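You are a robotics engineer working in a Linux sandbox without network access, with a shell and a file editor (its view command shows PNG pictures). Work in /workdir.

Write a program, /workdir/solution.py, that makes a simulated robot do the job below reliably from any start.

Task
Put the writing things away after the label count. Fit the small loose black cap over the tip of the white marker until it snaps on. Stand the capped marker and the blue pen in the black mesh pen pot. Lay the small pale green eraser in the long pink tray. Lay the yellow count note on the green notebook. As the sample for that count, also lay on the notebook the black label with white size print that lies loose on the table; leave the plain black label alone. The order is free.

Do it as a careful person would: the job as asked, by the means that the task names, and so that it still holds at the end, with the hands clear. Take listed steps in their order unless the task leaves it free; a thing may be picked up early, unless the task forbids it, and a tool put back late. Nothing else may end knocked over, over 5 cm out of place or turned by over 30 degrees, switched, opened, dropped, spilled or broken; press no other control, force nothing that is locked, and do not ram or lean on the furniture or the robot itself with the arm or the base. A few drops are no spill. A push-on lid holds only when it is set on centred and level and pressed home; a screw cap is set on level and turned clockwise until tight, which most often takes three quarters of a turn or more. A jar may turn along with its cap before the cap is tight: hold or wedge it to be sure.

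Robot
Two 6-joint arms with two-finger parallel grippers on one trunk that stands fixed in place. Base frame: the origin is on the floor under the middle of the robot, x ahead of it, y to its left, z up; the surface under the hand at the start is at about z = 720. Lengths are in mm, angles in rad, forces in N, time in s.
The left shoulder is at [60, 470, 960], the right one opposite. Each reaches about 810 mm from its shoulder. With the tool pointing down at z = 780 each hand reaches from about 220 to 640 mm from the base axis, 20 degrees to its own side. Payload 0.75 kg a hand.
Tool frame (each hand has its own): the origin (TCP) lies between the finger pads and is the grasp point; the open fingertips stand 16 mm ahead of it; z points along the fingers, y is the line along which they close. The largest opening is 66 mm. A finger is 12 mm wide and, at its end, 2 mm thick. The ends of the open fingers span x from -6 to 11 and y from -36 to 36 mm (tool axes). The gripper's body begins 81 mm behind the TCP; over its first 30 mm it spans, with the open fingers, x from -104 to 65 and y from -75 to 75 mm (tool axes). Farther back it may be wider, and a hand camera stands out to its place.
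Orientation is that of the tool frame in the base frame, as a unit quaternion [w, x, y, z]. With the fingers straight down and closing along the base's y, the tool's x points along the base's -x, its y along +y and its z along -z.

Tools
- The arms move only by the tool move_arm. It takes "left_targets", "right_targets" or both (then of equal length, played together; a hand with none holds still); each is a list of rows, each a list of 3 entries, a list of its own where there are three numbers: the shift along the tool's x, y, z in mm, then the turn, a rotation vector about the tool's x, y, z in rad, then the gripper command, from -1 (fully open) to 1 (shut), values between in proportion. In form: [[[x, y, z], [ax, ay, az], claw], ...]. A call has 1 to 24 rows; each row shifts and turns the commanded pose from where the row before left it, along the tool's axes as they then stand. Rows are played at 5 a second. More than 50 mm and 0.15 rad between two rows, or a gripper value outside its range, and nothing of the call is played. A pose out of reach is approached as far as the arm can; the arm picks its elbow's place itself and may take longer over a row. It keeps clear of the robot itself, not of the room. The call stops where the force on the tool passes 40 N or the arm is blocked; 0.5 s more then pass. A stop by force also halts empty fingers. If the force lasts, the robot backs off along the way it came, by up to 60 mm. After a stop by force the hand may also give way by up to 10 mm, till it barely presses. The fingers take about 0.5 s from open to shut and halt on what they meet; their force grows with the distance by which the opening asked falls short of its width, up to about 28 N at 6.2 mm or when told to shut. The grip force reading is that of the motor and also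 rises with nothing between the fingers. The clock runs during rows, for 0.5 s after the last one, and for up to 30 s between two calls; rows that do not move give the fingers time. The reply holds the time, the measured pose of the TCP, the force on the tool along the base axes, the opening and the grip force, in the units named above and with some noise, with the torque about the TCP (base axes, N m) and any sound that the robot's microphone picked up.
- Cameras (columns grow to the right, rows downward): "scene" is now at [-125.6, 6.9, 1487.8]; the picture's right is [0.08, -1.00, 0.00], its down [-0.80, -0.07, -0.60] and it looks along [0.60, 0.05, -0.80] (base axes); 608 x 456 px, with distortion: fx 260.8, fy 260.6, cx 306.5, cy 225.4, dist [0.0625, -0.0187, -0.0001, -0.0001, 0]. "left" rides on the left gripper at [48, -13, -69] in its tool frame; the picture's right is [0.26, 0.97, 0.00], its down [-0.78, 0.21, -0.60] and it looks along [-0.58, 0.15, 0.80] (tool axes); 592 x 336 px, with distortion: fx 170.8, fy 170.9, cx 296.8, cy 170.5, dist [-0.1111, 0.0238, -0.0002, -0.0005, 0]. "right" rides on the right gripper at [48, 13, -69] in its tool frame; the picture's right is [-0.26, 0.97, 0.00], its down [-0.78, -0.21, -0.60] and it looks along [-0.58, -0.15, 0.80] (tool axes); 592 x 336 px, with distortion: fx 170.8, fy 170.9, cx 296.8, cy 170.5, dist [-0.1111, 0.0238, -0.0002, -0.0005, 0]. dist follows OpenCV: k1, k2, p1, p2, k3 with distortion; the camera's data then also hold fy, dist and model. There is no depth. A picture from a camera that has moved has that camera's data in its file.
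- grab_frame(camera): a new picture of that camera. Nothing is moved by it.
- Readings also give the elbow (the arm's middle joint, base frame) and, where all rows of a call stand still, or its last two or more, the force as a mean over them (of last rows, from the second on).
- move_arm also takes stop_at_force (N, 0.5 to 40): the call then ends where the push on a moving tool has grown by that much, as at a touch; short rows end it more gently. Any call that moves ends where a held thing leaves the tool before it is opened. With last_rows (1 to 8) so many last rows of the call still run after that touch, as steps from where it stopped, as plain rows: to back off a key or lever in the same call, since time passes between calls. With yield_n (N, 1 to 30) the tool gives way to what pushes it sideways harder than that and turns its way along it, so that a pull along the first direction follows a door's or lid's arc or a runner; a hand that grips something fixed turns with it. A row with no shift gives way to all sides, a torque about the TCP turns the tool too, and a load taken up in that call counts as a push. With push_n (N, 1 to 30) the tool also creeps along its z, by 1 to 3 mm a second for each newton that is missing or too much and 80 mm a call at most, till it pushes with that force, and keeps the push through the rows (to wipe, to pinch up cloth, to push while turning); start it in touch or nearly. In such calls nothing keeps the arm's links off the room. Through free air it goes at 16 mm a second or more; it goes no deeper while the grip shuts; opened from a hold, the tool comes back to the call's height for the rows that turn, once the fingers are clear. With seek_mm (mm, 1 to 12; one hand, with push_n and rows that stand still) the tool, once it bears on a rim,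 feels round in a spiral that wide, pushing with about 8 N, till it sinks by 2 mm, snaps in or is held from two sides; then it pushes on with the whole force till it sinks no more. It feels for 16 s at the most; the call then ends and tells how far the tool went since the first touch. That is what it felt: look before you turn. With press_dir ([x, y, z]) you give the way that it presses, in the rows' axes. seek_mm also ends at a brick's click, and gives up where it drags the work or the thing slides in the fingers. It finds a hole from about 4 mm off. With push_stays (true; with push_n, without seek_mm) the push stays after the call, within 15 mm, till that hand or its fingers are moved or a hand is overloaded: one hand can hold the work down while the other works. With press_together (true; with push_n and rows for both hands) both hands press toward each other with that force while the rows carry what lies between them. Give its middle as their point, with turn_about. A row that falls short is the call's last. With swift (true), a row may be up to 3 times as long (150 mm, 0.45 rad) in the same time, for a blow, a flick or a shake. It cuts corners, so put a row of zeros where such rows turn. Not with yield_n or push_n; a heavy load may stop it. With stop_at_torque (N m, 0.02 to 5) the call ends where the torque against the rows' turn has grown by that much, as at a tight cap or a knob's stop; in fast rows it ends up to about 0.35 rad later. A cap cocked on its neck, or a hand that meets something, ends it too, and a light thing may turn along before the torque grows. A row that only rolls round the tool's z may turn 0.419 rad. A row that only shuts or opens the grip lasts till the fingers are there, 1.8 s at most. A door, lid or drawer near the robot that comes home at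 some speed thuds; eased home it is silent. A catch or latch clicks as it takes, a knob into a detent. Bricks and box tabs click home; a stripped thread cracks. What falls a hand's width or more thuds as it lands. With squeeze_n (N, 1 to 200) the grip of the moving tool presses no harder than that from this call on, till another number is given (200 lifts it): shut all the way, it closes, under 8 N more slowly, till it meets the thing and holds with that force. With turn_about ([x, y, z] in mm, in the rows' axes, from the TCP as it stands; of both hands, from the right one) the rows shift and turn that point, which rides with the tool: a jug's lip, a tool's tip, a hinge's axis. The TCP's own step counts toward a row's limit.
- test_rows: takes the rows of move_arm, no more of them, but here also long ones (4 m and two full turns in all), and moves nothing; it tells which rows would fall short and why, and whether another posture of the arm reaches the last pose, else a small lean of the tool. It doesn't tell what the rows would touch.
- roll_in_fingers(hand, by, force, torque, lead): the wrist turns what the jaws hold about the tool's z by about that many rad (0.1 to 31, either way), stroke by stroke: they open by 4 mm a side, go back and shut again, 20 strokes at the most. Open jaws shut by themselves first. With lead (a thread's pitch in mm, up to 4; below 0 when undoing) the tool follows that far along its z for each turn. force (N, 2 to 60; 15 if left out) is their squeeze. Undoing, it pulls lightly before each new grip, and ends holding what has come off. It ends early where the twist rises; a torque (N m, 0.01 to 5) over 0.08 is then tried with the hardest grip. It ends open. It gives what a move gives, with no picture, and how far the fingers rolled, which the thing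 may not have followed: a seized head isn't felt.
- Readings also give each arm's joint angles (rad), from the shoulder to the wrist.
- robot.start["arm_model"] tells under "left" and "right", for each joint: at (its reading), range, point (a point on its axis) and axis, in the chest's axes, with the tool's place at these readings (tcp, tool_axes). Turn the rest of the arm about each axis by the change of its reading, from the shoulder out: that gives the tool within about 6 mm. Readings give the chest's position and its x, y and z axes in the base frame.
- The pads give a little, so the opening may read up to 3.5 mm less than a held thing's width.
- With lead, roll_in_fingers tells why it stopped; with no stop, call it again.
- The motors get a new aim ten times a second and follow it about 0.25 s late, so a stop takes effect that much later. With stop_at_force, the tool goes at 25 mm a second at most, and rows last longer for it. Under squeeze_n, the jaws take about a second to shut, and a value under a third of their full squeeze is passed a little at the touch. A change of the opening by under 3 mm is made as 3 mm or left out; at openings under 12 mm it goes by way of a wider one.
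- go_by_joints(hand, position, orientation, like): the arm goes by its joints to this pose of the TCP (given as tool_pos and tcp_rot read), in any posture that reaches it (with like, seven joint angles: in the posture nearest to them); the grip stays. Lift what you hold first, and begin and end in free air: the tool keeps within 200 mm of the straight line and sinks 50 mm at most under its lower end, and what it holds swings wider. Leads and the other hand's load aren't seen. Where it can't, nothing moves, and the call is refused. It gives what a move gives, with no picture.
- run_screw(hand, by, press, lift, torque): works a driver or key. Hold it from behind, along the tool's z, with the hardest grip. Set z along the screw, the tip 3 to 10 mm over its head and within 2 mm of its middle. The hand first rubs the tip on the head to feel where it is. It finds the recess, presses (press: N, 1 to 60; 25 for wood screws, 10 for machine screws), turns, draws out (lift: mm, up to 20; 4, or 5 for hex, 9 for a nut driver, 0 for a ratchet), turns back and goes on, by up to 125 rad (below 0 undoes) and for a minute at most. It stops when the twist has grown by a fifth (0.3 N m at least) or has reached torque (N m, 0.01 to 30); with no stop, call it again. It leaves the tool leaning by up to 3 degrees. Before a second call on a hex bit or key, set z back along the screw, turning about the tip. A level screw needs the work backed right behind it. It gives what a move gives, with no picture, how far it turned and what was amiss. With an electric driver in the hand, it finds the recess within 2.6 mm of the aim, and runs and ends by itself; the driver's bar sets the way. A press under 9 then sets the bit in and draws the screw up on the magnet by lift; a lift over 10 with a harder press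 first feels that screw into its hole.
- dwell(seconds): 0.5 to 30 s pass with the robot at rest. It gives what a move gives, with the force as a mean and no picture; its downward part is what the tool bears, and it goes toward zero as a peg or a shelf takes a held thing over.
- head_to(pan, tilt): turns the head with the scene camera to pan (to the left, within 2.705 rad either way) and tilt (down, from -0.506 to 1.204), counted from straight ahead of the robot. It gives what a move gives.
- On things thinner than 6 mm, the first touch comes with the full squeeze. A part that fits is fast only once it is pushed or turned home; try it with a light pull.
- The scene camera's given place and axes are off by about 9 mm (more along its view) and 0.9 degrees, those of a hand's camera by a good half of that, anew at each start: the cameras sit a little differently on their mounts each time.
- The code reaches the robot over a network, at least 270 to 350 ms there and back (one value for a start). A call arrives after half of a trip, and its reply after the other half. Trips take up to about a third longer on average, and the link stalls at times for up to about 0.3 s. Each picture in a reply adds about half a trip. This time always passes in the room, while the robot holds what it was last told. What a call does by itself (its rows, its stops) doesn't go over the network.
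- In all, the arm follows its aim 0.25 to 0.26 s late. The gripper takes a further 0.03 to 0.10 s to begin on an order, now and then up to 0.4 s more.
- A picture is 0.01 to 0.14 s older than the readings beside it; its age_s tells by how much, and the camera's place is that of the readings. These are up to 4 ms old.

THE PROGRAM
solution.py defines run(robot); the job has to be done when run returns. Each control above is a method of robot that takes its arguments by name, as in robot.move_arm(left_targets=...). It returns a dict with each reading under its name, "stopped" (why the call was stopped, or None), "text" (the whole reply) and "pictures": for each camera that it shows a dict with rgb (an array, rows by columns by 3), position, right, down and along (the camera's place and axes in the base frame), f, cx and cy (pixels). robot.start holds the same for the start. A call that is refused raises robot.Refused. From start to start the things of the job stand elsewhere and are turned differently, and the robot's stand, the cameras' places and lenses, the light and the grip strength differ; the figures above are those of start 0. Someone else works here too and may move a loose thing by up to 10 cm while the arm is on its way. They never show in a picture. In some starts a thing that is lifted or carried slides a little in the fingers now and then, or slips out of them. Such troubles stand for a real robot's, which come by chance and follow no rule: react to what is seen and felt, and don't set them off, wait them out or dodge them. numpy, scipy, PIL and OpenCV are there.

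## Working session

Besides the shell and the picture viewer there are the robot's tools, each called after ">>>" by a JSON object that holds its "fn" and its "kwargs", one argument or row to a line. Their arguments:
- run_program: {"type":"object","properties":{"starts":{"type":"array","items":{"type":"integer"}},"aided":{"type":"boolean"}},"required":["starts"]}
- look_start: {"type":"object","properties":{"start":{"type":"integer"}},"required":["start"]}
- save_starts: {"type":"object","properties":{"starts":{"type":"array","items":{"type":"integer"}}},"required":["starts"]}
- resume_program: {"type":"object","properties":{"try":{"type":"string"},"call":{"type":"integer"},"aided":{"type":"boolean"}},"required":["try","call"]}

Start 0 reads:
time: 0.0
left_tool_pos: [347.4, 68.2, 1006.5]
left_tcp_rot: [-0.004, 0.001, 1.0, 0.005]
left_force: [-0.4, 1.1, -0.2]
left_wrist_torque: [0.03, -0.02, -0.01]
left_grip_width: 66.0
left_grasp_force: 0.0
left_joint angles: [0.949, 0.504, 0.0, 1.025, 0.002, 1.627, 0.948]
left_elbow: [174.9, 310.0, 1194.0]
right_tool_pos: [338.6, -284.3, 988.7]
right_tcp_rot: [-0.003, -0.001, 1.0, -0.003]
right_force: [-0.1, -0.6, -0.5]
right_wrist_torque: [0.02, -0.02, 0.0]
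right_grip_width: 66.0
right_grasp_force: 0.0
right_joint angles: [0.588, -0.045, 0.0, 1.866, 0.0, 1.33, 0.585]
right_elbow: [98.1, -444.9, 1262.0]
chest position: [-0.2, -0.0, 960.0]
chest axes: [[1.0, -0.0002, 0.0], [0.0002, 1.0, 0.0], [0.0, 0.0, 1.0]]
head pan, tilt: [0.084, 0.927]
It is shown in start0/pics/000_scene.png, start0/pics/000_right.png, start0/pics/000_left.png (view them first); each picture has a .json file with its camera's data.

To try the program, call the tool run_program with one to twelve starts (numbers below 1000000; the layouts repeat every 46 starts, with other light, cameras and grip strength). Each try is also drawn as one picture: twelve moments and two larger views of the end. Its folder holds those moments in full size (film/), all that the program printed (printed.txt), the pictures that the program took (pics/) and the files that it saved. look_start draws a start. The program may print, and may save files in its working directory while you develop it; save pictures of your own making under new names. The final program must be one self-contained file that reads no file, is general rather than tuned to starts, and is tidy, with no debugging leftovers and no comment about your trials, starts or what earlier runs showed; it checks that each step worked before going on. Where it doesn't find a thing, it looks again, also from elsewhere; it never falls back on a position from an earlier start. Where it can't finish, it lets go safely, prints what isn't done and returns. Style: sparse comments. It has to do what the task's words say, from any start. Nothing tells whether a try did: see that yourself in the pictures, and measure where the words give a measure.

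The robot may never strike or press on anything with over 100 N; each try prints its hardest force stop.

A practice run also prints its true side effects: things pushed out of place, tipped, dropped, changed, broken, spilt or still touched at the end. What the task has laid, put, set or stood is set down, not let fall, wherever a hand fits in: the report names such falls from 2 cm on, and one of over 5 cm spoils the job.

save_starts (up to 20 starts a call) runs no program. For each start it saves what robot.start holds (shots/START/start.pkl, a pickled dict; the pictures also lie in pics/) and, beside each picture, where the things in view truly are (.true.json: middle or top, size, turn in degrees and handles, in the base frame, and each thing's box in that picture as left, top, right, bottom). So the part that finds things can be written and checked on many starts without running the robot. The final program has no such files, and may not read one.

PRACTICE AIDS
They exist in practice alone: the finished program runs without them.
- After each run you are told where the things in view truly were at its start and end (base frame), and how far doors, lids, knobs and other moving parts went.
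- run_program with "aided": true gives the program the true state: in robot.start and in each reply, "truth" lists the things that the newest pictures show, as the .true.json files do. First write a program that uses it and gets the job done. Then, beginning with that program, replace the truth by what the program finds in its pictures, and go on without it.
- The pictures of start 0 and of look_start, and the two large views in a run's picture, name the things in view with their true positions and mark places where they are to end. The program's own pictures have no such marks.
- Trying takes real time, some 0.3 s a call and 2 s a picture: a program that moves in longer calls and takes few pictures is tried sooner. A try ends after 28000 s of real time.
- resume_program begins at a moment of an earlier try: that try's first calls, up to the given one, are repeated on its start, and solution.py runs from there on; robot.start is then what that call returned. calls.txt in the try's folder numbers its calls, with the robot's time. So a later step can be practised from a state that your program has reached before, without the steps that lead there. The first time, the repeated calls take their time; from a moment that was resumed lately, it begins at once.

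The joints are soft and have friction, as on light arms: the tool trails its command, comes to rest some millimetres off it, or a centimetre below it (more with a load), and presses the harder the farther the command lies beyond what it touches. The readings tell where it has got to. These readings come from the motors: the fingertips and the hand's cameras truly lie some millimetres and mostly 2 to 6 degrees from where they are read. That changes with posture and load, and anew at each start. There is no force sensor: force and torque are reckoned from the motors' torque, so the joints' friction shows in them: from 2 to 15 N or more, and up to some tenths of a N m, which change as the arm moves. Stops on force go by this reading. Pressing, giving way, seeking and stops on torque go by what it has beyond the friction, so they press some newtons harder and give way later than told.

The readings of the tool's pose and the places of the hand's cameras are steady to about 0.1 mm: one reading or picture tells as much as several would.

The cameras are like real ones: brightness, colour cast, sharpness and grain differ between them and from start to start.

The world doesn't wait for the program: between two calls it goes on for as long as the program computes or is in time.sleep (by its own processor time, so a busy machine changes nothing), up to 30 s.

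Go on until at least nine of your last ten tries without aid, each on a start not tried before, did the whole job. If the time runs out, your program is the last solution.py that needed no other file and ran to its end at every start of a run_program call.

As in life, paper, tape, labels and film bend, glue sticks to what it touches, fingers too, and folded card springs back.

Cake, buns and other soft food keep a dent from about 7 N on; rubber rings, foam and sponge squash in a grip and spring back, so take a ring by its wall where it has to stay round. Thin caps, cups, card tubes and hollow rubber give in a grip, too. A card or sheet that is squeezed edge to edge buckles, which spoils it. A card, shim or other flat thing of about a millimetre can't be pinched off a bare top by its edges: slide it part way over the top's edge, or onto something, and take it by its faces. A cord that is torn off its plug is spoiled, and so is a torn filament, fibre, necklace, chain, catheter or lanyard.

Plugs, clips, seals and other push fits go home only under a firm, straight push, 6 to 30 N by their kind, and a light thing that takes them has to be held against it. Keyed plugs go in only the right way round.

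```bash
cd /workdir; ls -laR . | head -50; cat start0/pics/*.json; nproc; free -g; python3 -c "import numpy, scipy, cv2, PIL; print(numpy.__version__, scipy.__version__, cv2.__version__, PIL.__version__)"; pip list 2>/dev/null
```

```text
.:
total 16
drwxr-xr-x  4 agent agent 4096 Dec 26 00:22 .
drwxr-xr-x 22 root  root  4096 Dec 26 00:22 ..
drwxr-xr-x  2 agent agent 4096 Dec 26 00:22 pics
drwxr-xr-x  3 agent agent 4096 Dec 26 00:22 start0

./pics:
total 8
drwxr-xr-x 2 agent agent 4096 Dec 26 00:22 .
drwxr-xr-x 4 agent agent 4096 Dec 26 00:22 ..

./start0:
total 12
drwxr-xr-x 3 agent agent 4096 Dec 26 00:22 .
drwxr-xr-x 4 agent agent 4096 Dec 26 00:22 ..
drwxr-xr-x 2 agent agent 4096 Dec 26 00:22 pics

./start0/pics:
total 1008
drwxr-xr-x 2 agent agent   4096 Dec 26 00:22 .
drwxr-xr-x 3 agent agent   4096 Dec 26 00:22 ..
-rw-r--r-- 1 agent agent    274 Jan  1  1970 000_left.json
-rw-r--r-- 1 agent agent 298174 Jan  1  1970 000_left.png
-rw-r--r-- 1 agent agent    278 Jan  1  1970 000_right.json
-rw-r--r-- 1 agent agent 318754 Jan  1  1970 000_right.png
-rw-r--r-- 1 agent agent    274 Jan  1  1970 000_scene.json
-rw-r--r-- 1 agent agent 391358 Jan  1  1970 000_scene.png
{"position": [299.8, 54.0, 1076.2], "right": [-0.2564, 0.9665, 0.014], "down": [0.7815, 0.1988, 0.5914], "along": [0.5689, 0.1627, -0.8062], "f": 170.8, "cx": 296.8, "cy": 170.5, "fy": 170.9, "dist": [-0.1111, 0.0238, -0.0002, -0.0005, 0], "model": "radial", "age_s": 0.032}{"position": [291.1, -271.4, 1058.3], "right": [0.2526, 0.9675, -0.005], "down": [0.7804, -0.2007, 0.5921], "along": [0.5719, -0.1535, -0.8059], "f": 170.8, "cx": 296.8, "cy": 170.5, "fy": 170.9, "dist": [-0.1111, 0.0238, -0.0002, -0.0005, 0], "model": "radial", "age_s": 0.032}{"position": [-125.6, 6.9, 1487.8], "right": [0.0842, -0.9965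, 0.0], "down": [-0.7971, -0.0673, -0.6001], "along": [0.598, 0.0505, -0.7999], "f": 260.8, "cx": 306.5, "cy": 225.4, "fy": 260.6, "dist": [0.0625, -0.0187, -0.0001, -0.0001, 0], "model": "radial", "age_s": 0.042}2
               total        used        free      shared  buff/cache   available
Mem:               3           0           3           0           0           3
Swap:              0           0           0
2.3.5 1.16.1 4.12.0 12.3.0
```

View /workdir/start0/pics/000_scene.png

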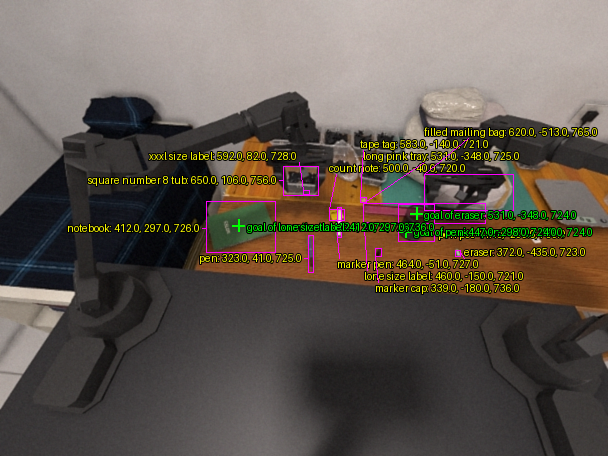

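View /workdir/start0/pics/000_right.png

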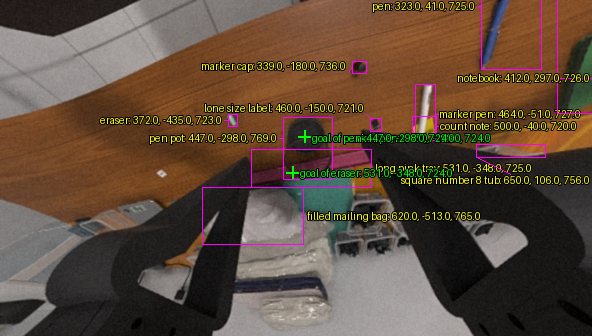

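View /workdir/start0/pics/000_left.png

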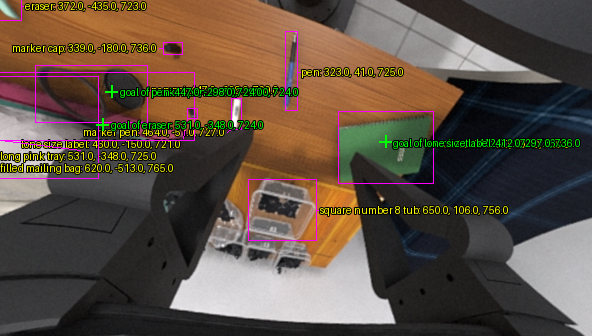

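>>> {"fn": "save_starts", "kwargs": {
  "starts": [0,1,2,3,4,5,6,7,8,9,10,11,12,13,14,15,16,17,18,19]
}}

```text
shots/0: start.pkl, pics/000_scene.true.json, pics/000_right.true.json, pics/000_left.true.json
shots/1: start.pkl, pics/000_scene.true.json, pics/000_right.true.json, pics/000_left.true.json
shots/2: start.pkl, pics/000_scene.true.json, pics/000_right.true.json, pics/000_left.true.json
shots/3: start.pkl, pics/000_scene.true.json, pics/000_right.true.json, pics/000_left.true.json
shots/4: start.pkl, pics/000_scene.true.json, pics/000_right.true.json, pics/000_left.true.json
shots/5: start.pkl, pics/000_scene.true.json, pics/000_right.true.json, pics/000_left.true.json
shots/6: start.pkl, pics/000_scene.true.json, pics/000_right.true.json, pics/000_left.true.json
shots/7: start.pkl, pics/000_scene.true.json, pics/000_right.true.json, pics/000_left.true.json
shots/8: start.pkl, pics/000_scene.true.json, pics/000_right.true.json, pics/000_left.true.json
shots/9: start.pkl, pics/000_scene.true.json, pics/000_right.true.json, pics/000_left.true.json
shots/10: start.pkl, pics/000_scene.true.json, pics/000_right.true.json, pics/000_left.true.json
shots/11: start.pkl, pics/000_scene.true.json, pics/000_right.true.json, pics/000_left.true.json
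shots/12: start.pkl, pics/000_scene.true.json, pics/000_right.true.json, pics/000_left.true.json
shots/13: start.pkl, pics/000_scene.true.json, pics/000_right.true.json, pics/000_left.true.json
shots/14: start.pkl, pics/000_scene.true.json, pics/000_right.true.json, pics/000_left.true.json
shots/15: start.pkl, pics/000_scene.true.json, pics/000_right.true.json, pics/000_left.true.json
shots/16: start.pkl, pics/000_scene.true.json, pics/000_right.true.json, pics/000_left.true.json
shots/17: start.pkl, pics/000_scene.true.json, pics/000_right.true.json, pics/000_left.true.json
shots/18: start.pkl, pics/000_scene.true.json, pics/000_right.true.json, pics/000_left.true.json
shots/19: start.pkl, pics/000_scene.true.json, pics/000_right.true.json, pics/000_left.true.json
```

```bash
cd /workdir; ls -R shots/0; python3 -c "
import pickle, json
d=pickle.load(open('shots/0/start.pkl','rb'))
for k,v in d.items():
    if k=='pictures':
        for c,p in v.items(): print(c,{a:(b if a!='rgb' else b.shape) for a,b in p.items()})
    else: print(k,v)
"; cat shots/0/pics/000_scene.true.json
```

```text
shots/0:
pics
start.pkl

shots/0/pics:
000_left.json
000_left.png
000_left.true.json
000_right.json
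000_right.png
000_right.true.json
000_scene.json
000_scene.png
000_scene.true.json
stopped None
text time: 0.0
left_tool_pos: [347.4, 68.2, 1006.5]
left_tcp_rot: [-0.004, 0.001, 1.0, 0.005]
left_force: [-0.4, 1.1, -0.2]
left_wrist_torque: [0.03, -0.02, -0.01]
left_grip_width: 66.0
left_grasp_force: 0.0
left_joint angles: [0.949, 0.504, 0.0, 1.025, 0.002, 1.627, 0.948]
left_elbow: [174.9, 310.0, 1194.0]
right_tool_pos: [338.6, -284.3, 988.7]
right_tcp_rot: [-0.003, -0.001, 1.0, -0.003]
right_force: [-0.1, -0.6, -0.5]
right_wrist_torque: [0.02, -0.02, 0.0]
right_grip_width: 66.0
right_grasp_force: 0.0
right_joint angles: [0.588, -0.045, 0.0, 1.866, 0.0, 1.33, 0.585]
right_elbow: [98.1, -444.9, 1262.0]
chest position: [-0.2, -0.0, 960.0]
chest axes: [[1.0, -0.0002, 0.0], [0.0002, 1.0, 0.0], [0.0, 0.0, 1.0]]
head pan, tilt: [0.084, 0.927]
time 0.0
left_tool_pos [347.4, 68.2, 1006.5]
left_tcp_rot [-0.004, 0.001, 1.0, 0.005]
left_force [-0.4, 1.1, -0.2]
left_wrist_torque [0.03, -0.02, -0.01]
left_grip_width 66.0
left_grasp_force 0.0
left_joint angles [0.949, 0.504, 0.0, 1.025, 0.002, 1.627, 0.948]
left_elbow [174.9, 310.0, 1194.0]
right_tool_pos [338.6, -284.3, 988.7]
right_tcp_rot [-0.003, -0.001, 1.0, -0.003]
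right_force [-0.1, -0.6, -0.5]
right_wrist_torque [0.02, -0.02, 0.0]
right_grip_width 66.0
right_grasp_force 0.0
right_joint angles [0.588, -0.045, 0.0, 1.866, 0.0, 1.33, 0.585]
right_elbow [98.1, -444.9, 1262.0]
chest position [-0.2, -0.0, 960.0]
chest axes [[1.0, -0.0002, 0.0], [0.0002, 1.0, 0.0], [0.0, 0.0, 1.0]]
head pan, tilt [0.084, 0.927]
scene {'position': array([-125.6,    6.9, 1487.8]), 'right': array([ 0.0842, -0.9965,  0.    ]), 'down': array([-0.7971, -0.0673, -0.6001]), 'along': array([ 0.598 ,  0.0505, -0.7999]), 'f': 260.8, 'cx': 306.5, 'cy': 225.4, 'fy': 260.6, 'dist': array([ 0.0625, -0.0187, -0.0001, -0.0001,  0.    ]), 'model': 'radial', 'age_s': 0.042, 'rgb': (456, 608, 3)}
right {'position': array([ 291.1, -271.4, 1058.3]), 'right': array([ 0.2526,  0.9675, -0.005 ]), 'down': array([ 0.7804, -0.2007,  0.5921]), 'along': array([ 0.5719, -0.1535, -0.8059]), 'f': 170.8, 'cx': 296.8, 'cy': 170.5, 'fy': 170.9, 'dist': array([-0.1111,  0.0238, -0.0002, -0.0005,  0.    ]), 'model': 'radial', 'age_s': 0.032, 'rgb': (336, 592, 3)}
left {'position': array([ 299.8,   54. , 1076.2]), 'right': array([-0.2564,  0.9665,  0.014 ]), 'down': array([0.7815, 0.1988, 0.5914]), 'along': array([ 0.5689,  0.1627, -0.8062]), 'f': 170.8, 'cx': 296.8, 'cy': 170.5, 'fy': 170.9, 'dist': array([-0.1111,  0.0238, -0.0002, -0.0005,  0.    ]), 'model': 'radial', 'age_s': 0.032, 'rgb': (336, 592, 3)}
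arm_model {'left': {'at': [0.94946, 0.50423, 0.0, 1.02521, 0.00175, 1.62647, 0.94754], 'range': [[-3.05433, 3.05433], [-1.81514, 1.22173], [0.0, 0.0], [0.03491, 3.10669], [-3.05433, 3.05433], [-1.8326, 2.19911], [-3.05433, 3.05433]], 'point': [[60.0, 470.0, -48.0], [60.0, 470.0, 0.0], [60.0, 470.0, 0.0], [174.7, 309.8, 233.9], [291.1, 147.3, 242.2], [349.2, 66.1, 246.3], [348.2, 67.2, 141.6]], 'axis': [[0.0, 0.0, -1.0], [0.8131, 0.5822, 0.0], [0.0, 0.0, 0.0], [0.8131, 0.5822, 0.0], [-0.5817, 0.8124, -0.0414], [0.8131, 0.5821, -0.0018], [0.0098, -0.0106, 0.9999]], 'slides': [False, False, False, False, False, False, False], 'tcp': [347.3, 68.2, 46.6], 'tool_axes': [[-1.0, 0.0011, 0.009], [0.0012, 0.9999, 0.0106], [-0.009, 0.0106, -0.9999]]}, 'right': {'at': [0.58783, -0.04608, 0.0, 1.86611, -0.00035, 1.32977, 0.58521], 'range': [[-3.05433, 3.05433], [-1.81514, 1.22173], [0.0, 0.0], [0.03491, 3.10669], [-3.05433, 3.05433], [-1.8326, 2.19911], [-3.05433, 3.05433]], 'point': [[60.0, -470.0, -48.1], [60.0, -470.0, 0.0], [60.0, -470.0, 0.0], [98.0, -444.7, 302.4], [259.3, -337.2, 253.1], [339.9, -283.4, 228.4], [339.2, -283.9, 123.7]], 'axis': [[0.0, 0.0, 1.0], [-0.5546, 0.8321, 0.0], [0.0, 0.0, 0.0], [-0.5546, 0.8321, 0.0], [0.8064, 0.5375, -0.2466], [-0.5547, 0.8321, -0.0003], [-0.0066, -0.0048, -1.0]], 'slides': [False, False, False, False, False, False, False], 'tcp': [338.7, -284.4, 28.7], 'tool_axes': [[-1.0, -0.0019, 0.0058], [-0.002, 1.0, -0.0047], [-0.0058, -0.0048, -1.0]]}}
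{"time_s": 0.0, "things": [{"name": "marker pen", "centre": [464.0, -51.0, 727.0], "size": [14.0, 14.0, 129.0], "yaw": -90.0, "tilt": 90, "foot_top_z": [718.0, 735.0], "box": [337, 207, 341, 237]}, {"name": "pen pot", "top": [447.0, -298.0, 724.0], "size": [55.0, 55.0], "yaw": 97.0}, {"name": "pen", "centre": [323.0, 41.0, 725.0], "size": [142.0, 12.0, 10.0], "yaw": -172.0, "tilt": 0, "foot_top_z": [720.0, 730.0], "box": [308, 235, 313, 272]}, {"name": "eraser", "centre": [372.0, -435.0, 723.0], "size": [24.0, 10.0, 7.0], "yaw": 3.0, "tilt": 0, "foot_top_z": [720.0, 727.0], "box": [455, 250, 460, 256]}, {"name": "pen tray", "top": [531.0, -348.0, 724.0], "size": [412.0, 35.0], "yaw": 89.0}, {"name": "count note", "centre": [500.0, -40.0, 720.0], "corners": [[529.0, -53.0, 721.0], [515.0, -12.0, 721.0], [471.0, -27.0, 721.0], [486.0, -68.0, 720.0]], "top_z": 721.0, "own_corners": [[471.0, -27.0, 721.0], [486.0, -68.0, 720.0], [529.0, -53.0, 721.0], [515.0, -12.0, 721.0]], "lies_open": 1.0, "box": [329, 209, 344, 220]}, {"name": "notebook", "centre": [412.0, 297.0, 726.0], "size": [155.0, 210.0, 13.0], "yaw": 27.0, "tilt": 0, "foot_top_z": [720.0, 733.0], "box": [206, 201, 275, 252]}, {"name": "lone size label", "centre": [460.0, -150.0, 721.0], "corners": [[474.0, -152.0, 721.0], [469.0, -139.0, 721.0], [446.0, -148.0, 721.0], [451.0, -161.0, 721.0]], "top_z": 721.0, "own_corners": [[446.0, -148.0, 721.0], [451.0, -161.0, 721.0], [474.0, -152.0, 721.0], [469.0, -139.0, 721.0]], "lies_open": 1.0, "box": [364, 222, 370, 228]}, {"name": "pen pot", "centre": [447.0, -298.0, 769.0], "size": [80.0, 80.0, 98.0], "yaw": 97.0, "tilt": 0, "foot_top_z": [720.0, 818.0], "box": [398, 204, 434, 241]}, {"name": "marker cap", "centre": [339.0, -180.0, 736.0], "size": [14.0, 16.0, 33.0],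 "yaw": -90.0, "tilt": 0, "foot_top_z": [720.0, 753.0], "box": [375, 248, 381, 256]}, {"name": "long pink tray", "centre": [531.0, -348.0, 725.0], "size": [420.0, 43.0, 11.0], "yaw": 89.0, "tilt": 0, "foot_top_z": [720.0, 731.0], "box": [363, 203, 485, 223]}, {"name": "xxxl size label", "centre": [592.0, 82.0, 728.0], "corners": [[598.0, 70.0, 733.0], [598.0, 94.0, 730.0], [586.0, 93.0, 725.0], [585.0, 70.0, 726.0]], "top_z": 733.0, "own_corners": [[598.0, 94.0, 730.0], [586.0, 93.0, 725.0], [585.0, 70.0, 726.0], [598.0, 70.0, 733.0]], "lies_open": 1.0, "box": [303, 190, 309, 194]}, {"name": "tape tag", "centre": [583.0, -140.0, 721.0], "size": [20.0, 26.0, 0.0], "yaw": -72.0, "tilt": 0, "foot_top_z": [721.0, 721.0], "box": [360, 197, 366, 202]}, {"name": "square number 8 tub", "centre": [650.0, 106.0, 756.0], "size": [159.0, 159.0, 72.0], "yaw": -90.0, "tilt": 0, "foot_top_z": [720.0, 792.0], "box": [283, 166, 318, 195]}, {"name": "filled mailing bag", "centre": [620.0, -513.0, 765.0], "corners": [[659.0, -633.0, 770.0], [638.0, -359.0, 791.0], [589.0, -384.0, 756.0], [588.0, -637.0, 737.0]], "top_z": 821.0, "box": [424, 174, 513, 210]}]}
```

>>> {"fn": "save_starts", "kwargs": {
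  "starts": [20,21,22,23,24,25,26,27,28,29,30,31,32,33,34,35,36,37,38,39]
}}

```text
shots/20: start.pkl, pics/000_scene.true.json, pics/000_right.true.json, pics/000_left.true.json
shots/21: start.pkl, pics/000_scene.true.json, pics/000_right.true.json, pics/000_left.true.json
shots/22: start.pkl, pics/000_scene.true.json, pics/000_right.true.json, pics/000_left.true.json
shots/23: start.pkl, pics/000_scene.true.json, pics/000_right.true.json, pics/000_left.true.json
shots/24: start.pkl, pics/000_scene.true.json, pics/000_right.true.json, pics/000_left.true.json
shots/25: start.pkl, pics/000_scene.true.json, pics/000_right.true.json, pics/000_left.true.json
shots/26: start.pkl, pics/000_scene.true.json, pics/000_right.true.json, pics/000_left.true.json
shots/27: start.pkl, pics/000_scene.true.json, pics/000_right.true.json, pics/000_left.true.json
shots/28: start.pkl, pics/000_scene.true.json, pics/000_right.true.json, pics/000_left.true.json
shots/29: start.pkl, pics/000_scene.true.json, pics/000_right.true.json, pics/000_left.true.json
shots/30: start.pkl, pics/000_scene.true.json, pics/000_right.true.json, pics/000_left.true.json
shots/31: start.pkl, pics/000_scene.true.json, pics/000_right.true.json, pics/000_left.true.json
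shots/32: start.pkl, pics/000_scene.true.json, pics/000_right.true.json, pics/000_left.true.json
shots/33: start.pkl, pics/000_scene.true.json, pics/000_right.true.json, pics/000_left.true.json
shots/34: start.pkl, pics/000_scene.true.json, pics/000_right.true.json, pics/000_left.true.json
shots/35: start.pkl, pics/000_scene.true.json, pics/000_right.true.json, pics/000_left.true.json
shots/36: start.pkl, pics/000_scene.true.json, pics/000_right.true.json, pics/000_left.true.json
shots/37: start.pkl, pics/000_scene.true.json, pics/000_right.true.json, pics/000_left.true.json
shots/38: start.pkl, pics/000_scene.true.json, pics/000_right.true.json, pics/000_left.true.json
shots/39: start.pkl, pics/000_scene.true.json, pics/000_right.true.json, pics/000_left.true.json
```

```bash
cd /workdir; mkdir -p dev/v; cat > dev/common.py <<'E'
import pickle, json, numpy as np, cv2
def load(s):
    return pickle.load(open(f'/workdir/shots/{s}/start.pkl','rb'))
def truth(s):
    T={}
    for c in ['left','right','scene']:
        for t in json.load(open(f'/workdir/shots/{s}/pics/000_{c}.true.json'))['things']:
            k=t['name']+('_top' if 'top' in t else '')
            T[k]=t
    return T
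E
python3 - <<'E'
import sys; sys.path.insert(0,'dev')
from common import *
names=set()
for s in range(40):
    T=truth(s); names|=set(T)
    def f(n):
        if n not in T: return '   --   '
        t=T[n]; c=t['centre']
        y=t.get('yaw')
        if y is None:
            o=np.array(t['own_corners']); d=o[1]-o[0]; y=np.degrees(np.arctan2(d[1],d[0]))
        return f"{c[0]:.0f},{c[1]:.0f}/{y:.0f}"+(f"t{t['tilt']}" if t.get('tilt') else '')
    print(s,' '.join(f(n).ljust(14) for n in ['marker pen','marker cap','pen','eraser','count note','lone size label','notebook','pen pot','long pink tray']))
print(names)
E
```

```text
0 464,-51/-90t90 339,-180/-90   323,41/-172    372,-435/3     500,-40/-70    460,-150/-69   412,297/27     447,-298/97    531,-348/89   
1 414,-1/-90t90     --          254,-47/-36    288,-375/-33   450,10/-70     410,-100/-69   293,278/-131      --          470,-281/84   
2 414,49/-90t90  289,-80/-90    250,70/-122    325,-122/-68   450,60/-70     410,-50/-69    376,254/81     373,-214/-23   475,-235/-90  
3 414,49/-90t90  289,-80/-90    309,166/-164   235,-88/-14    450,60/-70     410,-50/-69    373,316/111    348,-222/97    468,-221/89   
4 364,-1/-90t90  239,-130/-90   225,-52/-180   233,-240/125   400,10/-70     360,-100/-69   261,254/-80    331,-185/-98   415,-316/89   
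5 414,49/-90t90     --          267,99/-54     341,-92/-161   450,60/-70     410,-50/-69    310,338/-76       --             --         
6 464,-1/-90t90  339,-130/-90   288,63/-50     454,-309/-6    500,10/-70     460,-100/-69   435,302/24     422,-239/80       --         
7 464,-51/-90t90 339,-180/-90   398,-81/178    278,-220/-113  500,-40/-70    460,-150/-69   389,266/53     395,-335/12    525,-335/-90  
8 464,-51/-90t90 339,-180/-90   320,-37/151    366,-365/-156  500,-40/-70    460,-150/-69   436,301/-83    391,-249/-180  517,-334/86   
9 414,49/-90t90  289,-80/-90    371,0/166      291,-114/-132  450,60/-70     410,-50/-69    289,330/-113   340,-219/81       --         
10 464,-1/-90t90  339,-130/-90   411,97/-14     418,-355/46    500,10/-70     460,-100/-69   355,285/96     393,-208/-136  536,-290/89   
11 464,-51/-90t90 339,-180/-90   368,-130/-7    279,-431/-145  500,-40/-70    460,-150/-69   425,212/10     289,-277/14    526,-335/-90  
12 414,-1/-90t90  289,-130/-90   233,65/-154    358,-163/76    450,10/-70     410,-100/-69   317,298/156    378,-244/84    475,-285/-90  
13 464,-51/-90t90 339,-180/-90   300,-142/-7    280,-443/-68   500,-40/-70    460,-150/-69   329,233/-30    330,-298/-144  526,-335/-90  
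14 414,49/-90t90  289,-80/-90    270,31/67      346,-282/-59   450,60/-70     410,-50/-69    332,342/-102   357,-178/-158  475,-235/-90  
15 414,-51/-90t90    --          256,-6/-157    348,-198/119   450,-40/-70    410,-150/-69   299,281/46        --             --         
16 414,-51/-90t90 289,-180/-90   247,-59/179    349,-405/104   450,-40/-70    410,-150/-69   353,130/-13    382,-324/-95   475,-335/-90  
17 414,-1/-90t90     --          311,-38/97     283,-349/176   450,10/-70     410,-100/-69   293,309/-65    357,-272/90    476,-285/-90  
18 464,-51/-90t90 339,-180/-90   262,-37/60     263,-398/9     500,-40/-70    460,-150/-69   313,174/151    432,-229/75    525,-335/-90  
19 464,-51/-90t90 339,-180/-90   294,31/143     258,-342/-49   500,-40/-70    460,-150/-69   469,164/6      304,-265/167   525,-335/-90  
20 414,-51/-90t90 289,-180/-90   227,-117/97    337,-189/119   450,-40/-70    410,-150/-69   302,180/-172   314,-339/143   476,-335/-90  
21 464,-51/-90t90 339,-180/-90   307,-52/157    374,-360/-81   500,-40/-70    460,-150/-69   358,293/-44    415,-271/71    526,-335/-90  
22 464,-51/-90t90 339,-180/-90   321,-102/-32   260,-298/-175  500,-40/-70    460,-150/-69   419,203/37     425,-241/44       --         
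23 414,-1/-90t90     --          254,13/13      269,-253/165   450,10/-70     410,-100/-69   331,239/163    368,-234/17       --         
24 464,-51/-90t90 339,-180/-90   272,-71/-120   340,-467/-63   500,-40/-70    460,-150/-69   431,221/-154   426,-382/107   526,-335/-90  
25 464,-51/-90t90 339,-180/-90   260,-64/-88    286,-281/145   500,-40/-70    460,-150/-69   409,311/-129   401,-233/-90   525,-335/-90  
26 414,-1/-90t90  289,-130/-90   226,5/-72      399,-319/35    450,10/-70     410,-100/-69   344,204/101    272,-273/115   475,-285/-90  
27 464,-51/-90t90 339,-180/-90   300,-37/32     277,-413/-79   500,-40/-70    460,-150/-69   426,265/146    423,-324/24    525,-335/-90  
28 414,-1/-90t90  289,-130/-90   356,83/-20     251,-186/-140  450,10/-70     410,-100/-69   308,279/46     352,-221/-165  475,-285/-90  
29 414,49/-90t90  289,-80/-90    238,44/-171    304,-329/65    450,60/-70     410,-50/-69    340,293/-4     370,-126/-47   472,-199/89   
30 464,-51/-90t90 339,-180/-90   293,16/57      454,-336/178   500,-40/-70    460,-150/-69   352,268/34     348,-334/-67   526,-335/-90  
31 464,-1/-90t90  339,-130/-90   338,57/-10     330,-357/92    500,10/-70     460,-100/-69   355,244/111    308,-218/178   526,-285/-90  
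32 464,-51/-90t90 339,-180/-90   312,28/-15     285,-395/2     500,-40/-70    460,-150/-69   369,197/-132   420,-295/-35   525,-335/-90  
33 464,-1/-90t90  339,-130/-90   456,58/176     324,-223/-176  500,10/-70     460,-100/-69   402,228/-120   410,-243/6     504,-259/92   
34 414,-51/-90t90 289,-180/-90   315,53/9       421,-300/144   450,-40/-70    410,-150/-69   359,237/171    392,-216/-88   475,-335/-90  
35 464,-51/-90t90 339,-180/-90   281,24/25      252,-306/17    500,-40/-70    460,-150/-69   355,214/-5     434,-320/-120  534,-292/-91  
36 414,-1/-90t90  289,-130/-90   224,-23/142    278,-294/63    450,10/-70     410,-100/-69   350,361/11     364,-231/-125  475,-285/-90  
37 414,49/-90t90  289,-80/-90    253,53/-65     281,-279/-20   450,60/-70     410,-50/-69    320,327/-10    391,-246/19    475,-235/-90  
38 414,49/-90t90  289,-80/-90    308,98/5       238,-343/-27   450,60/-70     410,-50/-69    328,332/-160   320,-294/4     475,-235/-90  
39 464,-1/-90t90  339,-130/-90   269,-39/-136   337,-215/-106  500,10/-70     460,-100/-69   402,334/158    423,-269/-152  526,-285/-90  
{'notebook', 'lone size label', 'pen pot', 'number 7 tub', 'pen pot_top', 'count note', 'marker pen', 'pen tray_top', 'filled mailing bag', 'square number 8 tub', 'pen', 'eraser', 'xxxl size label', 'long pink tray', 'tape tag', 'marker cap', 'stray blank label', 'count slip', 'sack of cloth offcuts'}
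```

```bash
cd /workdir; python3 - <<'E'
import sys; sys.path.insert(0,'dev')
from common import *
ims=[]
for s in [0,1,2,3]:
    d=load(s); im=d['pictures']['scene']['rgb'][110:300,170:608]
    ims.append(cv2.resize(im,None,fx=2,fy=2,interpolation=cv2.INTER_CUBIC))
cv2.imwrite('dev/v/a.png',np.vstack([np.hstack(ims[:2]),np.hstack(ims[2:])])[:,:,::-1])
E
```

```text
(no output)
```

View /workdir/dev/v/a.png

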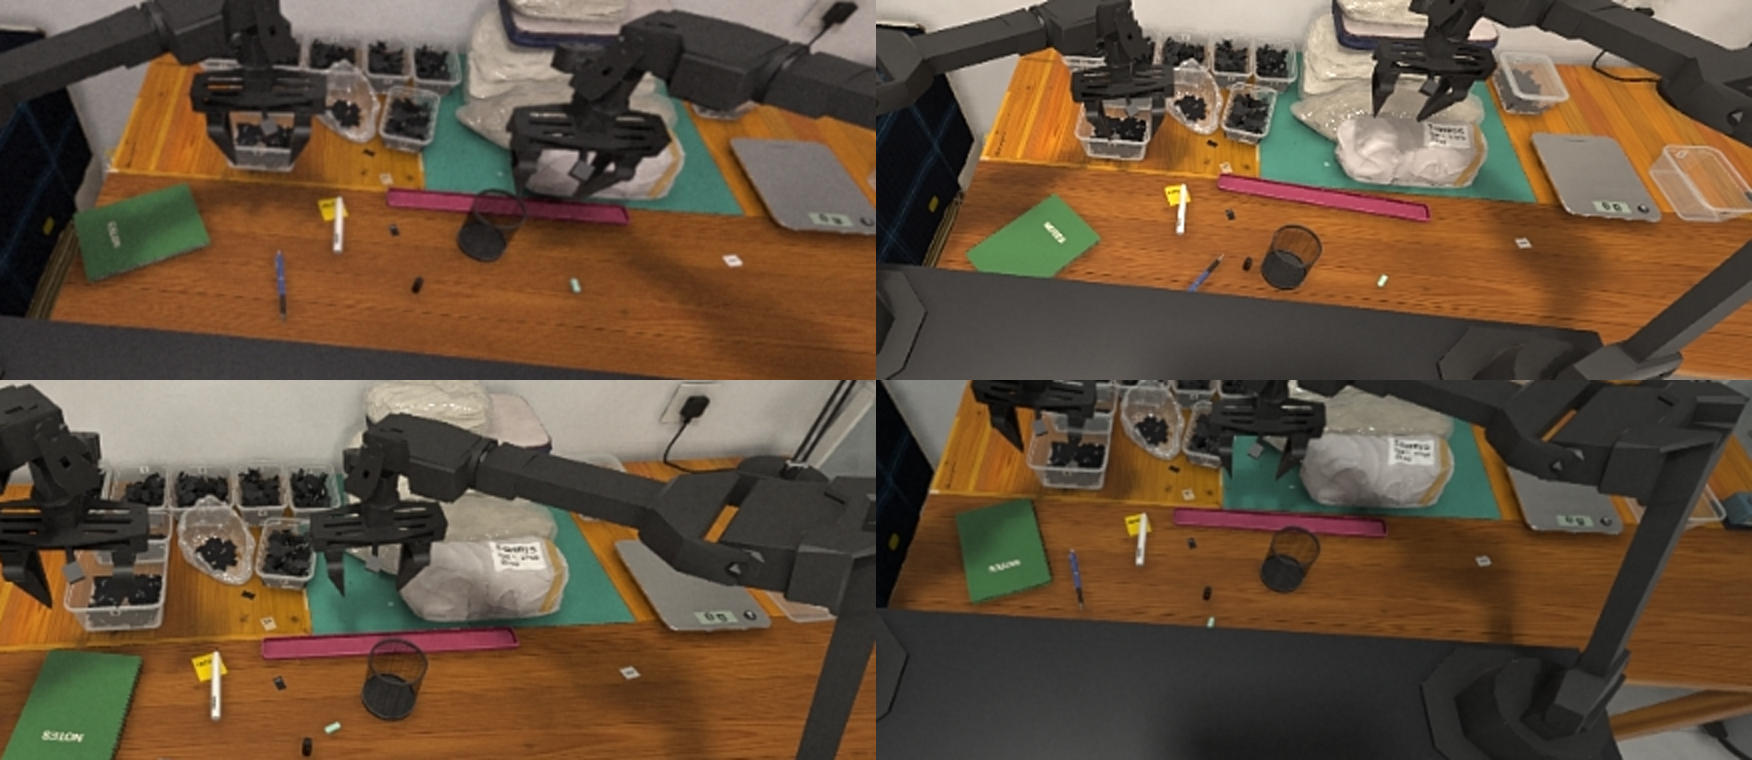

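```bash
cd /workdir; cat > dev/base0.py <<'E'
import numpy as np, cv2, pickle, time
from scipy.spatial.transform import Rotation as Rot
np.set_printoptions(precision=1,suppress=True,linewidth=200)
def q2R(q): return Rot.from_quat([q[1],q[2],q[3],q[0]]).as_matrix()
def down(yaw=0.,pitch=0.):
    return Rot.from_euler('z',yaw,degrees=True).as_matrix()@Rot.from_euler('y',-pitch,degrees=True).as_matrix()@np.diag([-1.,1,-1])
class Arm:
    def __init__(s,robot,side):
        s.r=robot; s.side=side; s.last=robot.start
        s.p=np.array(robot.start[side+'_tool_pos']); s.R=q2R(robot.start[side+'_tcp_rot']); s.g=-1
    def meas(s): return np.array(s.last[s.side+'_tool_pos']), q2R(s.last[s.side+'_tcp_rot'])
    def rows(s,p,R,g,step=45,n=None):
        d=np.array(p,float)-s.p; rv=Rot.from_matrix(s.R.T@R).as_rotvec()
        n=n or max(1,int(np.ceil(max(np.linalg.norm(d)/step,np.linalg.norm(rv)/0.14))))
        rows=[]; Rc=s.R.copy(); dR=Rot.from_rotvec(rv/n).as_matrix()
        for i in range(n):
            rows.append([list(map(float,Rc.T@d/n)),list(map(float,rv/n)),g]); Rc=Rc@dR
        return rows
    def go(s,p=None,R=None,g=None,step=45,n=None,still=0,**kw):
        p=s.p if p is None else np.array(p,float); R=s.R if R is None else R; g=s.g if g is None else g
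        rows=s.rows(p,R,g,step,n)+[[[0,0,0],[0,0,0],g]]*still
        while rows:
            s.last=s.r.move_arm(**{s.side+'_targets':rows[:24]},**kw); rows=rows[24:]
        s.p=p; s.R=R; s.g=g
        mp,mR=s.meas()
        print(s.side,'t',s.last['time'],'cmd',p,'err',mp-p,np.degrees(Rot.from_matrix(mR@R.T).as_rotvec()),'F',s.last[s.side+'_force'],'w',s.last[s.side+'_grip_width'],s.last[s.side+'_grasp_force'],s.last['stopped'],list(s.last.get('pictures',{})))
        return s.last
def TT(rep):
    T={}
    t=rep.get('truth')
    if isinstance(t,dict): t=t.get('things',t)
    for x in t: T[x['name']+('_top' if 'top' in x else '')]=x
    return T
E
cat dev/base0.py > solution.py; cat >> solution.py <<'E'
def run(robot):
    print(type(robot.start['truth']), str(robot.start['truth'])[:300])
    print([a for a in dir(robot) if not a.startswith('_')])
    R=Arm(robot,'right'); L=Arm(robot,'left')
    r=L.go([330,250,1000],down()); print(r['text']); print(r.keys())
    r=R.go([339,-180,850],down())
    r=R.go(); r=R.go(); r=R.go(still=2)
    r=robot.grab_frame(camera='right'); print(r['text'],r.keys())
    R.go([345,-180,790],down())
    robot.grab_frame(camera='right')
    R.go([450,-150,770],down())
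    robot.grab_frame(camera='right')
    R.go([490,-50,770],down())
    robot.grab_frame(camera='right')
    R.go([490,-50,790],down(0,-30))
    robot.grab_frame(camera='right')
    R.go([420,-50,790],down(0,-30),g=1,still=3)
    robot.grab_frame(camera='right')
    print(robot.test_rows(right_targets=R.rows([225,-50,740],down(),1,n=1))['text'])
    print(robot.head_to(pan=0,tilt=1.0)['text'])
E
```

```text
(no output)
```

>>> {"fn": "run_program", "kwargs": {
  "starts": [0],
  "aided": true
}}

```text
start 0: the program ran to its end; ended at 20 s after 18 calls; force stops 0; side effects: marker is still touched; picture: runs/003_start0/film.png
truly, at the start (base frame, mm): marker pen middle [464.0, -51.0, 727.0], turned -90.0 degrees; pen pot top [447.0, -298.0, 724.0], turned 97.0 degrees; pen middle [323.0, 41.0, 725.0], turned -172.0 degrees; eraser middle [372.0, -435.0, 723.0], turned 3.0 degrees; pen tray top [531.0, -348.0, 724.0], turned 89.0 degrees; count note middle [500.0, -40.0, 720.0], its own corners [[471.0, -27.0, 721.0], [486.0, -68.0, 720.0], [529.0, -53.0, 721.0], [515.0, -12.0, 721.0]], 100% lying open; notebook middle [412.0, 297.0, 726.0], turned 27.0 degrees; lone size label middle [460.0, -150.0, 721.0], its own corners [[446.0, -148.0, 721.0], [451.0, -161.0, 721.0], [474.0, -152.0, 721.0], [469.0, -139.0, 721.0]], 100% lying open; pen pot middle [447.0, -298.0, 769.0], turned 97.0 degrees; marker cap middle [339.0, -180.0, 736.0], turned -90.0 degrees; long pink tray middle [531.0, -348.0, 725.0], turned 89.0 degrees; xxxl size label middle [592.0, 82.0, 728.0], its own corners [[598.0, 94.0, 730.0], [586.0, 93.0, 725.0], [585.0, 70.0, 726.0], [598.0, 70.0, 733.0]], 100% lying open; tape tag middle [583.0, -140.0, 721.0],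 turned -72.0 degrees; square number 8 tub middle [650.0, 106.0, 756.0], turned -90.0 degrees; filled mailing bag middle [620.0, -513.0, 765.0]
truly, at the end (base frame, mm): marker pen middle [429.0, -53.0, 732.0], turned 94.0 degrees; pen pot top [447.0, -298.0, 724.0], turned 97.0 degrees; pen middle [323.0, 41.0, 725.0], turned -172.0 degrees; eraser middle [372.0, -435.0, 723.0], turned 3.0 degrees; pen tray top [531.0, -348.0, 724.0], turned 89.0 degrees; count note middle [500.0, -40.0, 721.0], its own corners [[471.0, -26.0, 722.0], [485.0, -68.0, 722.0], [529.0, -54.0, 720.0], [515.0, -12.0, 720.0]], 100% lying open; notebook middle [412.0, 297.0, 726.0], turned 27.0 degrees; lone size label middle [460.0, -150.0, 721.0], its own corners [[446.0, -148.0, 721.0], [451.0, -161.0, 721.0], [474.0, -152.0, 721.0], [469.0, -139.0, 721.0]], 100% lying open; marker cap middle [339.0, -180.0, 736.0], turned -90.0 degrees; xxxl size label middle [592.0, 82.0, 728.0], its own corners [[598.0, 94.0, 730.0], [586.0, 93.0, 725.0], [585.0, 70.0, 726.0], [598.0, 70.0, 733.0]], 100% lying open; stray blank label middle [652.0, -108.0, 721.0], its own corners [[640.0, -115.0, 721.0], [652.0, -122.0, 721.0], [664.0, -100.0, 721.0], [651.0, -94.0, 721.0]], 100% lying open; xxxl size label middle [600.0, 132.0, 726.0], its own corners [[612.0, 124.0, 726.0], [599.0, 119.0, 728.0], [589.0, 140.0, 725.0], [602.0, 146.0, 726.0]], 100% lying open; pen pot middle [447.0, -298.0, 769.0], turned 97.0 degrees; xxxl size label middle [605.0, 136.0, 730.0], its own corners [[609.0, 122.0, 731.0], [618.0, 132.0, 733.0], [602.0, 149.0, 728.0], [592.0, 139.0, 728.0]], 100% lying open; xxxl size label middle [597.0, 143.0, 727.0], its own corners [[603.0, 156.0, 725.0], [589.0, 154.0, 725.0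], [592.0, 130.0, 727.0], [606.0, 132.0, 728.0]], 100% lying open; square number 8 tub middle [650.0, 106.0, 756.0], turned -90.0 degrees
xt', 'time', 'left_tool_pos', 'left_tcp_rot', 'left_force', 'left_wrist_torque', 'left_grip_width', 'left_grasp_force', 'left_joint angles', 'left_elbow', 'right_tool_pos', 'right_tcp_rot', 'right_force', 'right_wrist_torque', 'right_grip_width', 'right_grasp_force', 'right_joint angles', 'right_elbow', "left joints allow a turn about the tool's z of", 'chest position', 'chest axes', 'head pan, tilt', 'truth', 'pictures'])
right t 3.5 cmd [ 339. -180.  850.] err [ 0.7 -2.   2.9] [-0.2  0.   0. ] F [-5.9, -7.4, 2.8] w 66.0 0.0 None []
right t 4.7 cmd [ 339. -180.  850.] err [ 1.7 -0.8  2.7] [ 0.1 -0.3  0. ] F [-5.0, -5.5, 3.8] w 66.0 0.2 None []
right t 5.8 cmd [ 339. -180.  850.] err [ 1.7 -0.7  2.7] [ 0.2 -0.3  0. ] F [-4.6, -4.9, 3.3] w 66.0 0.0 None []
right t 7.3 cmd [ 339. -180.  850.] err [ 1.8 -0.5  2.7] [ 0.2 -0.3  0. ] F [-3.8, -5.3, 3.6] w 66.0 0.0 None []
taken dict_keys(['stopped', 'text', 'taken', 'truth', 'pictures'])
right t 9.2 cmd [ 345. -180.  790.] err [2.6 3.3 6.7] [ 0.5 -0.6 -0.1] F [1.2, 2.8, 6.0] w 66.0 0.1 None []
right t 11.4 cmd [ 450. -150.  770.] err [-1.3 -1.1  3.3] [ 0.2 -0.2  0. ] F [-12.9, -10.8, 2.9] w 66.0 0.0 None []
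right t 13.4 cmd [490. -50. 770.] err [ 2.1 -1.6  4. ] [ 0.2 -0.2 -0.1] F [-18.3, -19.0, 2.9] w 66.0 0.1 None []
right t 15.1 cmd [490. -50. 790.] err [  1.7  -1.2 -17.3] [  0.1 -30.1  -0.1] F [-18.8, -18.0, 3.1] w 66.0 0.0 None []
right t 17.5 cmd [420. -50. 790.] err [ 22.   -7.3 -53.7] [ -0.1 -30.8  -0.7] F [21.4, 16.4, 2.1] w 11.3 28.0 None []
right hand would fall short: row 1 (row 1: the arm would meet the robot's body; short by 36.0 mm and 0.087 rad; no clear posture reaches the last pose from here; it does with the tool turned by [-0.157, 0.192, -0.087] rad about the base axes)
time: 19.9
left_tool_pos: [328.9, 250.1, 997.1]
left_tcp_rot: [-0.006, -0.001, 1.0, 0.001]
left_force: [5.2, -5.2, -0.7]
left_wrist_torque: [0.09, 0.06, 0.0]
left_grip_width: 66.0
left_grasp_force: 0.1
left_joint angles: [0.682, -0.01, 0.0, 1.796, 0.007, 1.367, 0.681]
left_elbow: [104.0, 434.0, 1261.0]
right_tool_pos: [441.5, -57.4, 736.2]
right_tcp_rot: [0.007, 0.005, 1.0, 0.0]
right_force: [18.3, 12.9, 2.2]
right_wrist_torque: [-0.17, 0.09, 0.11]
right_grip_width: 11.3
right_grasp_force: 27.5
right_joint angles: [0.829, 1.033, 0.0, 0.974, -0.01, 1.126, 0.841]
right_elbow: [255.0, -258.1, 1062.9]
chest position: [-0.2, -0.0, 960.0]
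chest axes: [[1.0, 0.0, 0.0], [0.0, 1.0, 0.0], [0.0, 0.0, 1.0]]
head pan, tilt: [-0.002, 1.002]
```

```bash
cd /workdir; ls runs/003_start0 runs/003_start0/*/; head -c 2500 runs/003_start0/printed.txt; echo; cat runs/003_start0/calls.txt | cut -c1-200
```

```text
runs/003_start0:
calls.txt
film
film.png
pics
printed.txt
solution.py

runs/003_start0/film/:
00_0s.png
01_0s.png
02_6s.png
03_6s.png
04_6s.png
05_11s.png
06_11s.png
07_18s.png
08_18s.png
09_18s.png
10_20s.png
11_20s.png

runs/003_start0/pics/:
000_left.json
000_left.png
000_right.json
000_right.png
000_scene.json
000_scene.png
007_right.json
007_right.png
009_right.json
009_right.png
012_right.json
012_right.png
014_right.json
014_right.png
016_right.json
016_right.png
019_right.json
019_right.png
<class 'list'> [{'name': 'marker pen', 'centre': [464.0, -51.0, 727.0], 'size': [14.0, 14.0, 129.0], 'yaw': -90.0, 'tilt': 90, 'foot_top_z': [718.0, 735.0]}, {'name': 'pen pot', 'top': [447.0, -298.0, 724.0], 'size': [55.0, 55.0], 'yaw': 97.0}, {'name': 'pen', 'centre': [323.0, 41.0, 725.0], 'size': [142.0, 12.0, 
['Refused', 'start']
left t 1.7 cmd [ 330.  250. 1000.] err [-0.4 -2.9 -2.9] [0.2 0.8 0. ] F [11.6, -10.7, 3.6] w 66.0 0.1 None []
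time: 1.7
left_tool_pos: [329.6, 247.1, 997.1]
left_tcp_rot: [-0.007, 0.0, 1.0, 0.002]
left_force: [11.6, -10.7, 3.6]
left_wrist_torque: [0.25, 0.27, 0.01]
left_grip_width: 66.0
left_grasp_force: 0.1
left_joint angles: [0.686, 0.0, 0.0, 1.784, 0.007, 1.372, 0.684]
left_elbow: [106.0, 432.1, 1260.0]
right_tool_pos: [338.6, -284.2, 988.5]
right_tcp_rot: [-0.003, -0.001, 1.0, -0.003]
right_force: [3.4, 2.2, 2.7]
right_wrist_torque: [-0.21, 0.31, 0.02]
right_grip_width: 66.0
right_grasp_force: 0.0
right_joint angles: [0.588, -0.045, 0.0, 1.868, 0.0, 1.328, 0.585]
right_elbow: [98.1, -444.9, 1262.0]
left joints allow a turn about the tool's z of: [3.665, -2.269]
chest position: [-0.2, -0.0, 960.0]
chest axes: [[1.0, 0.0, 0.0], [0.0, 1.0, 0.0], [0.0, 0.0, 1.0]]
head pan, tilt: [0.084, 0.927]
dict_keys(['stopped', 'text', 'time', 'left_tool_pos', 'left_tcp_rot', 'left_force', 'left_wrist_torque', 'left_grip_width', 'left_grasp_force', 'left_joint angles', 'left_elbow', 'right_tool_pos', 'right_tcp_rot', 'right_force', 'right_wrist_torque', 'right_grip_width', 'right_grasp_force', 'right_joint angles', 'right_elbow', "left joints allow a turn about the tool's z of", 'chest position', 'chest axes', 'head pan, tilt', 'truth', 'pictures'])
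right t 3.5 cmd [ 339. -180.  850.] err [ 0.7 -2.   2.9] [-0.2  0.   0. ] F [-5.9, -7.4, 2.8] w 66.0 0.0 None []
right t 4.7 cmd [ 339. -180.  850.] err [ 1.7 -0.8  2.7] [ 0.1 -0.3  0. ] F [-5.0, -5.5, 3.8] w 66.0 0.2 None []
right t 5.8 cmd [ 339. -180.  850.] err [ 1.7 -0.7  2.7] [ 0.2 -0.3  0. ] F [-4.6, -4.9, 3.3] w 66.0 0.0 None []
right t 7.3 cmd [ 339. -180.  850.] err [ 1.8 -0.5  2.7] [ 0.2 -0.3  0. ] F [-3.8, -5.3, 3.6] w 66.0 0.0 None []
taken dict_keys(['stopped', 'text', 'taken', 'truth', 'pictures'])
right t 9.2 cmd [ 345. -180.  790.] err [2.6 3.3 6.7] [ 0.5 -0.6 -0.1] F [1.2, 2.8, 6.0] w 66.0 0.1 None []
right t 11.4 cmd [ 450. -150.  770.] err [-1.3 -1.1  3.3] [ 0.2 -0.2  0. ] F [-12.9, -10.8, 2.9] w 66.0 0.0 None []
right t 13.4 cmd [490. -50. 770.] err [ 2.1 -1.6  4. ] [ 0.2 
1 1.7 s move_arm
2 3.5 s move_arm
3 4.7 s move_arm
4 5.8 s move_arm
5 7.3 s move_arm
6 7.8 s grab_frame
7 9.2 s move_arm
8 9.7 s grab_frame
9 11.4 s move_arm
10 11.7 s grab_frame
11 13.4 s move_arm
12 13.8 s grab_frame
13 15.1 s move_arm
14 15.5 s grab_frame
15 17.5 s move_arm
16 17.9 s grab_frame
17 18.4 s test_rows
18 19.9 s head_to
```

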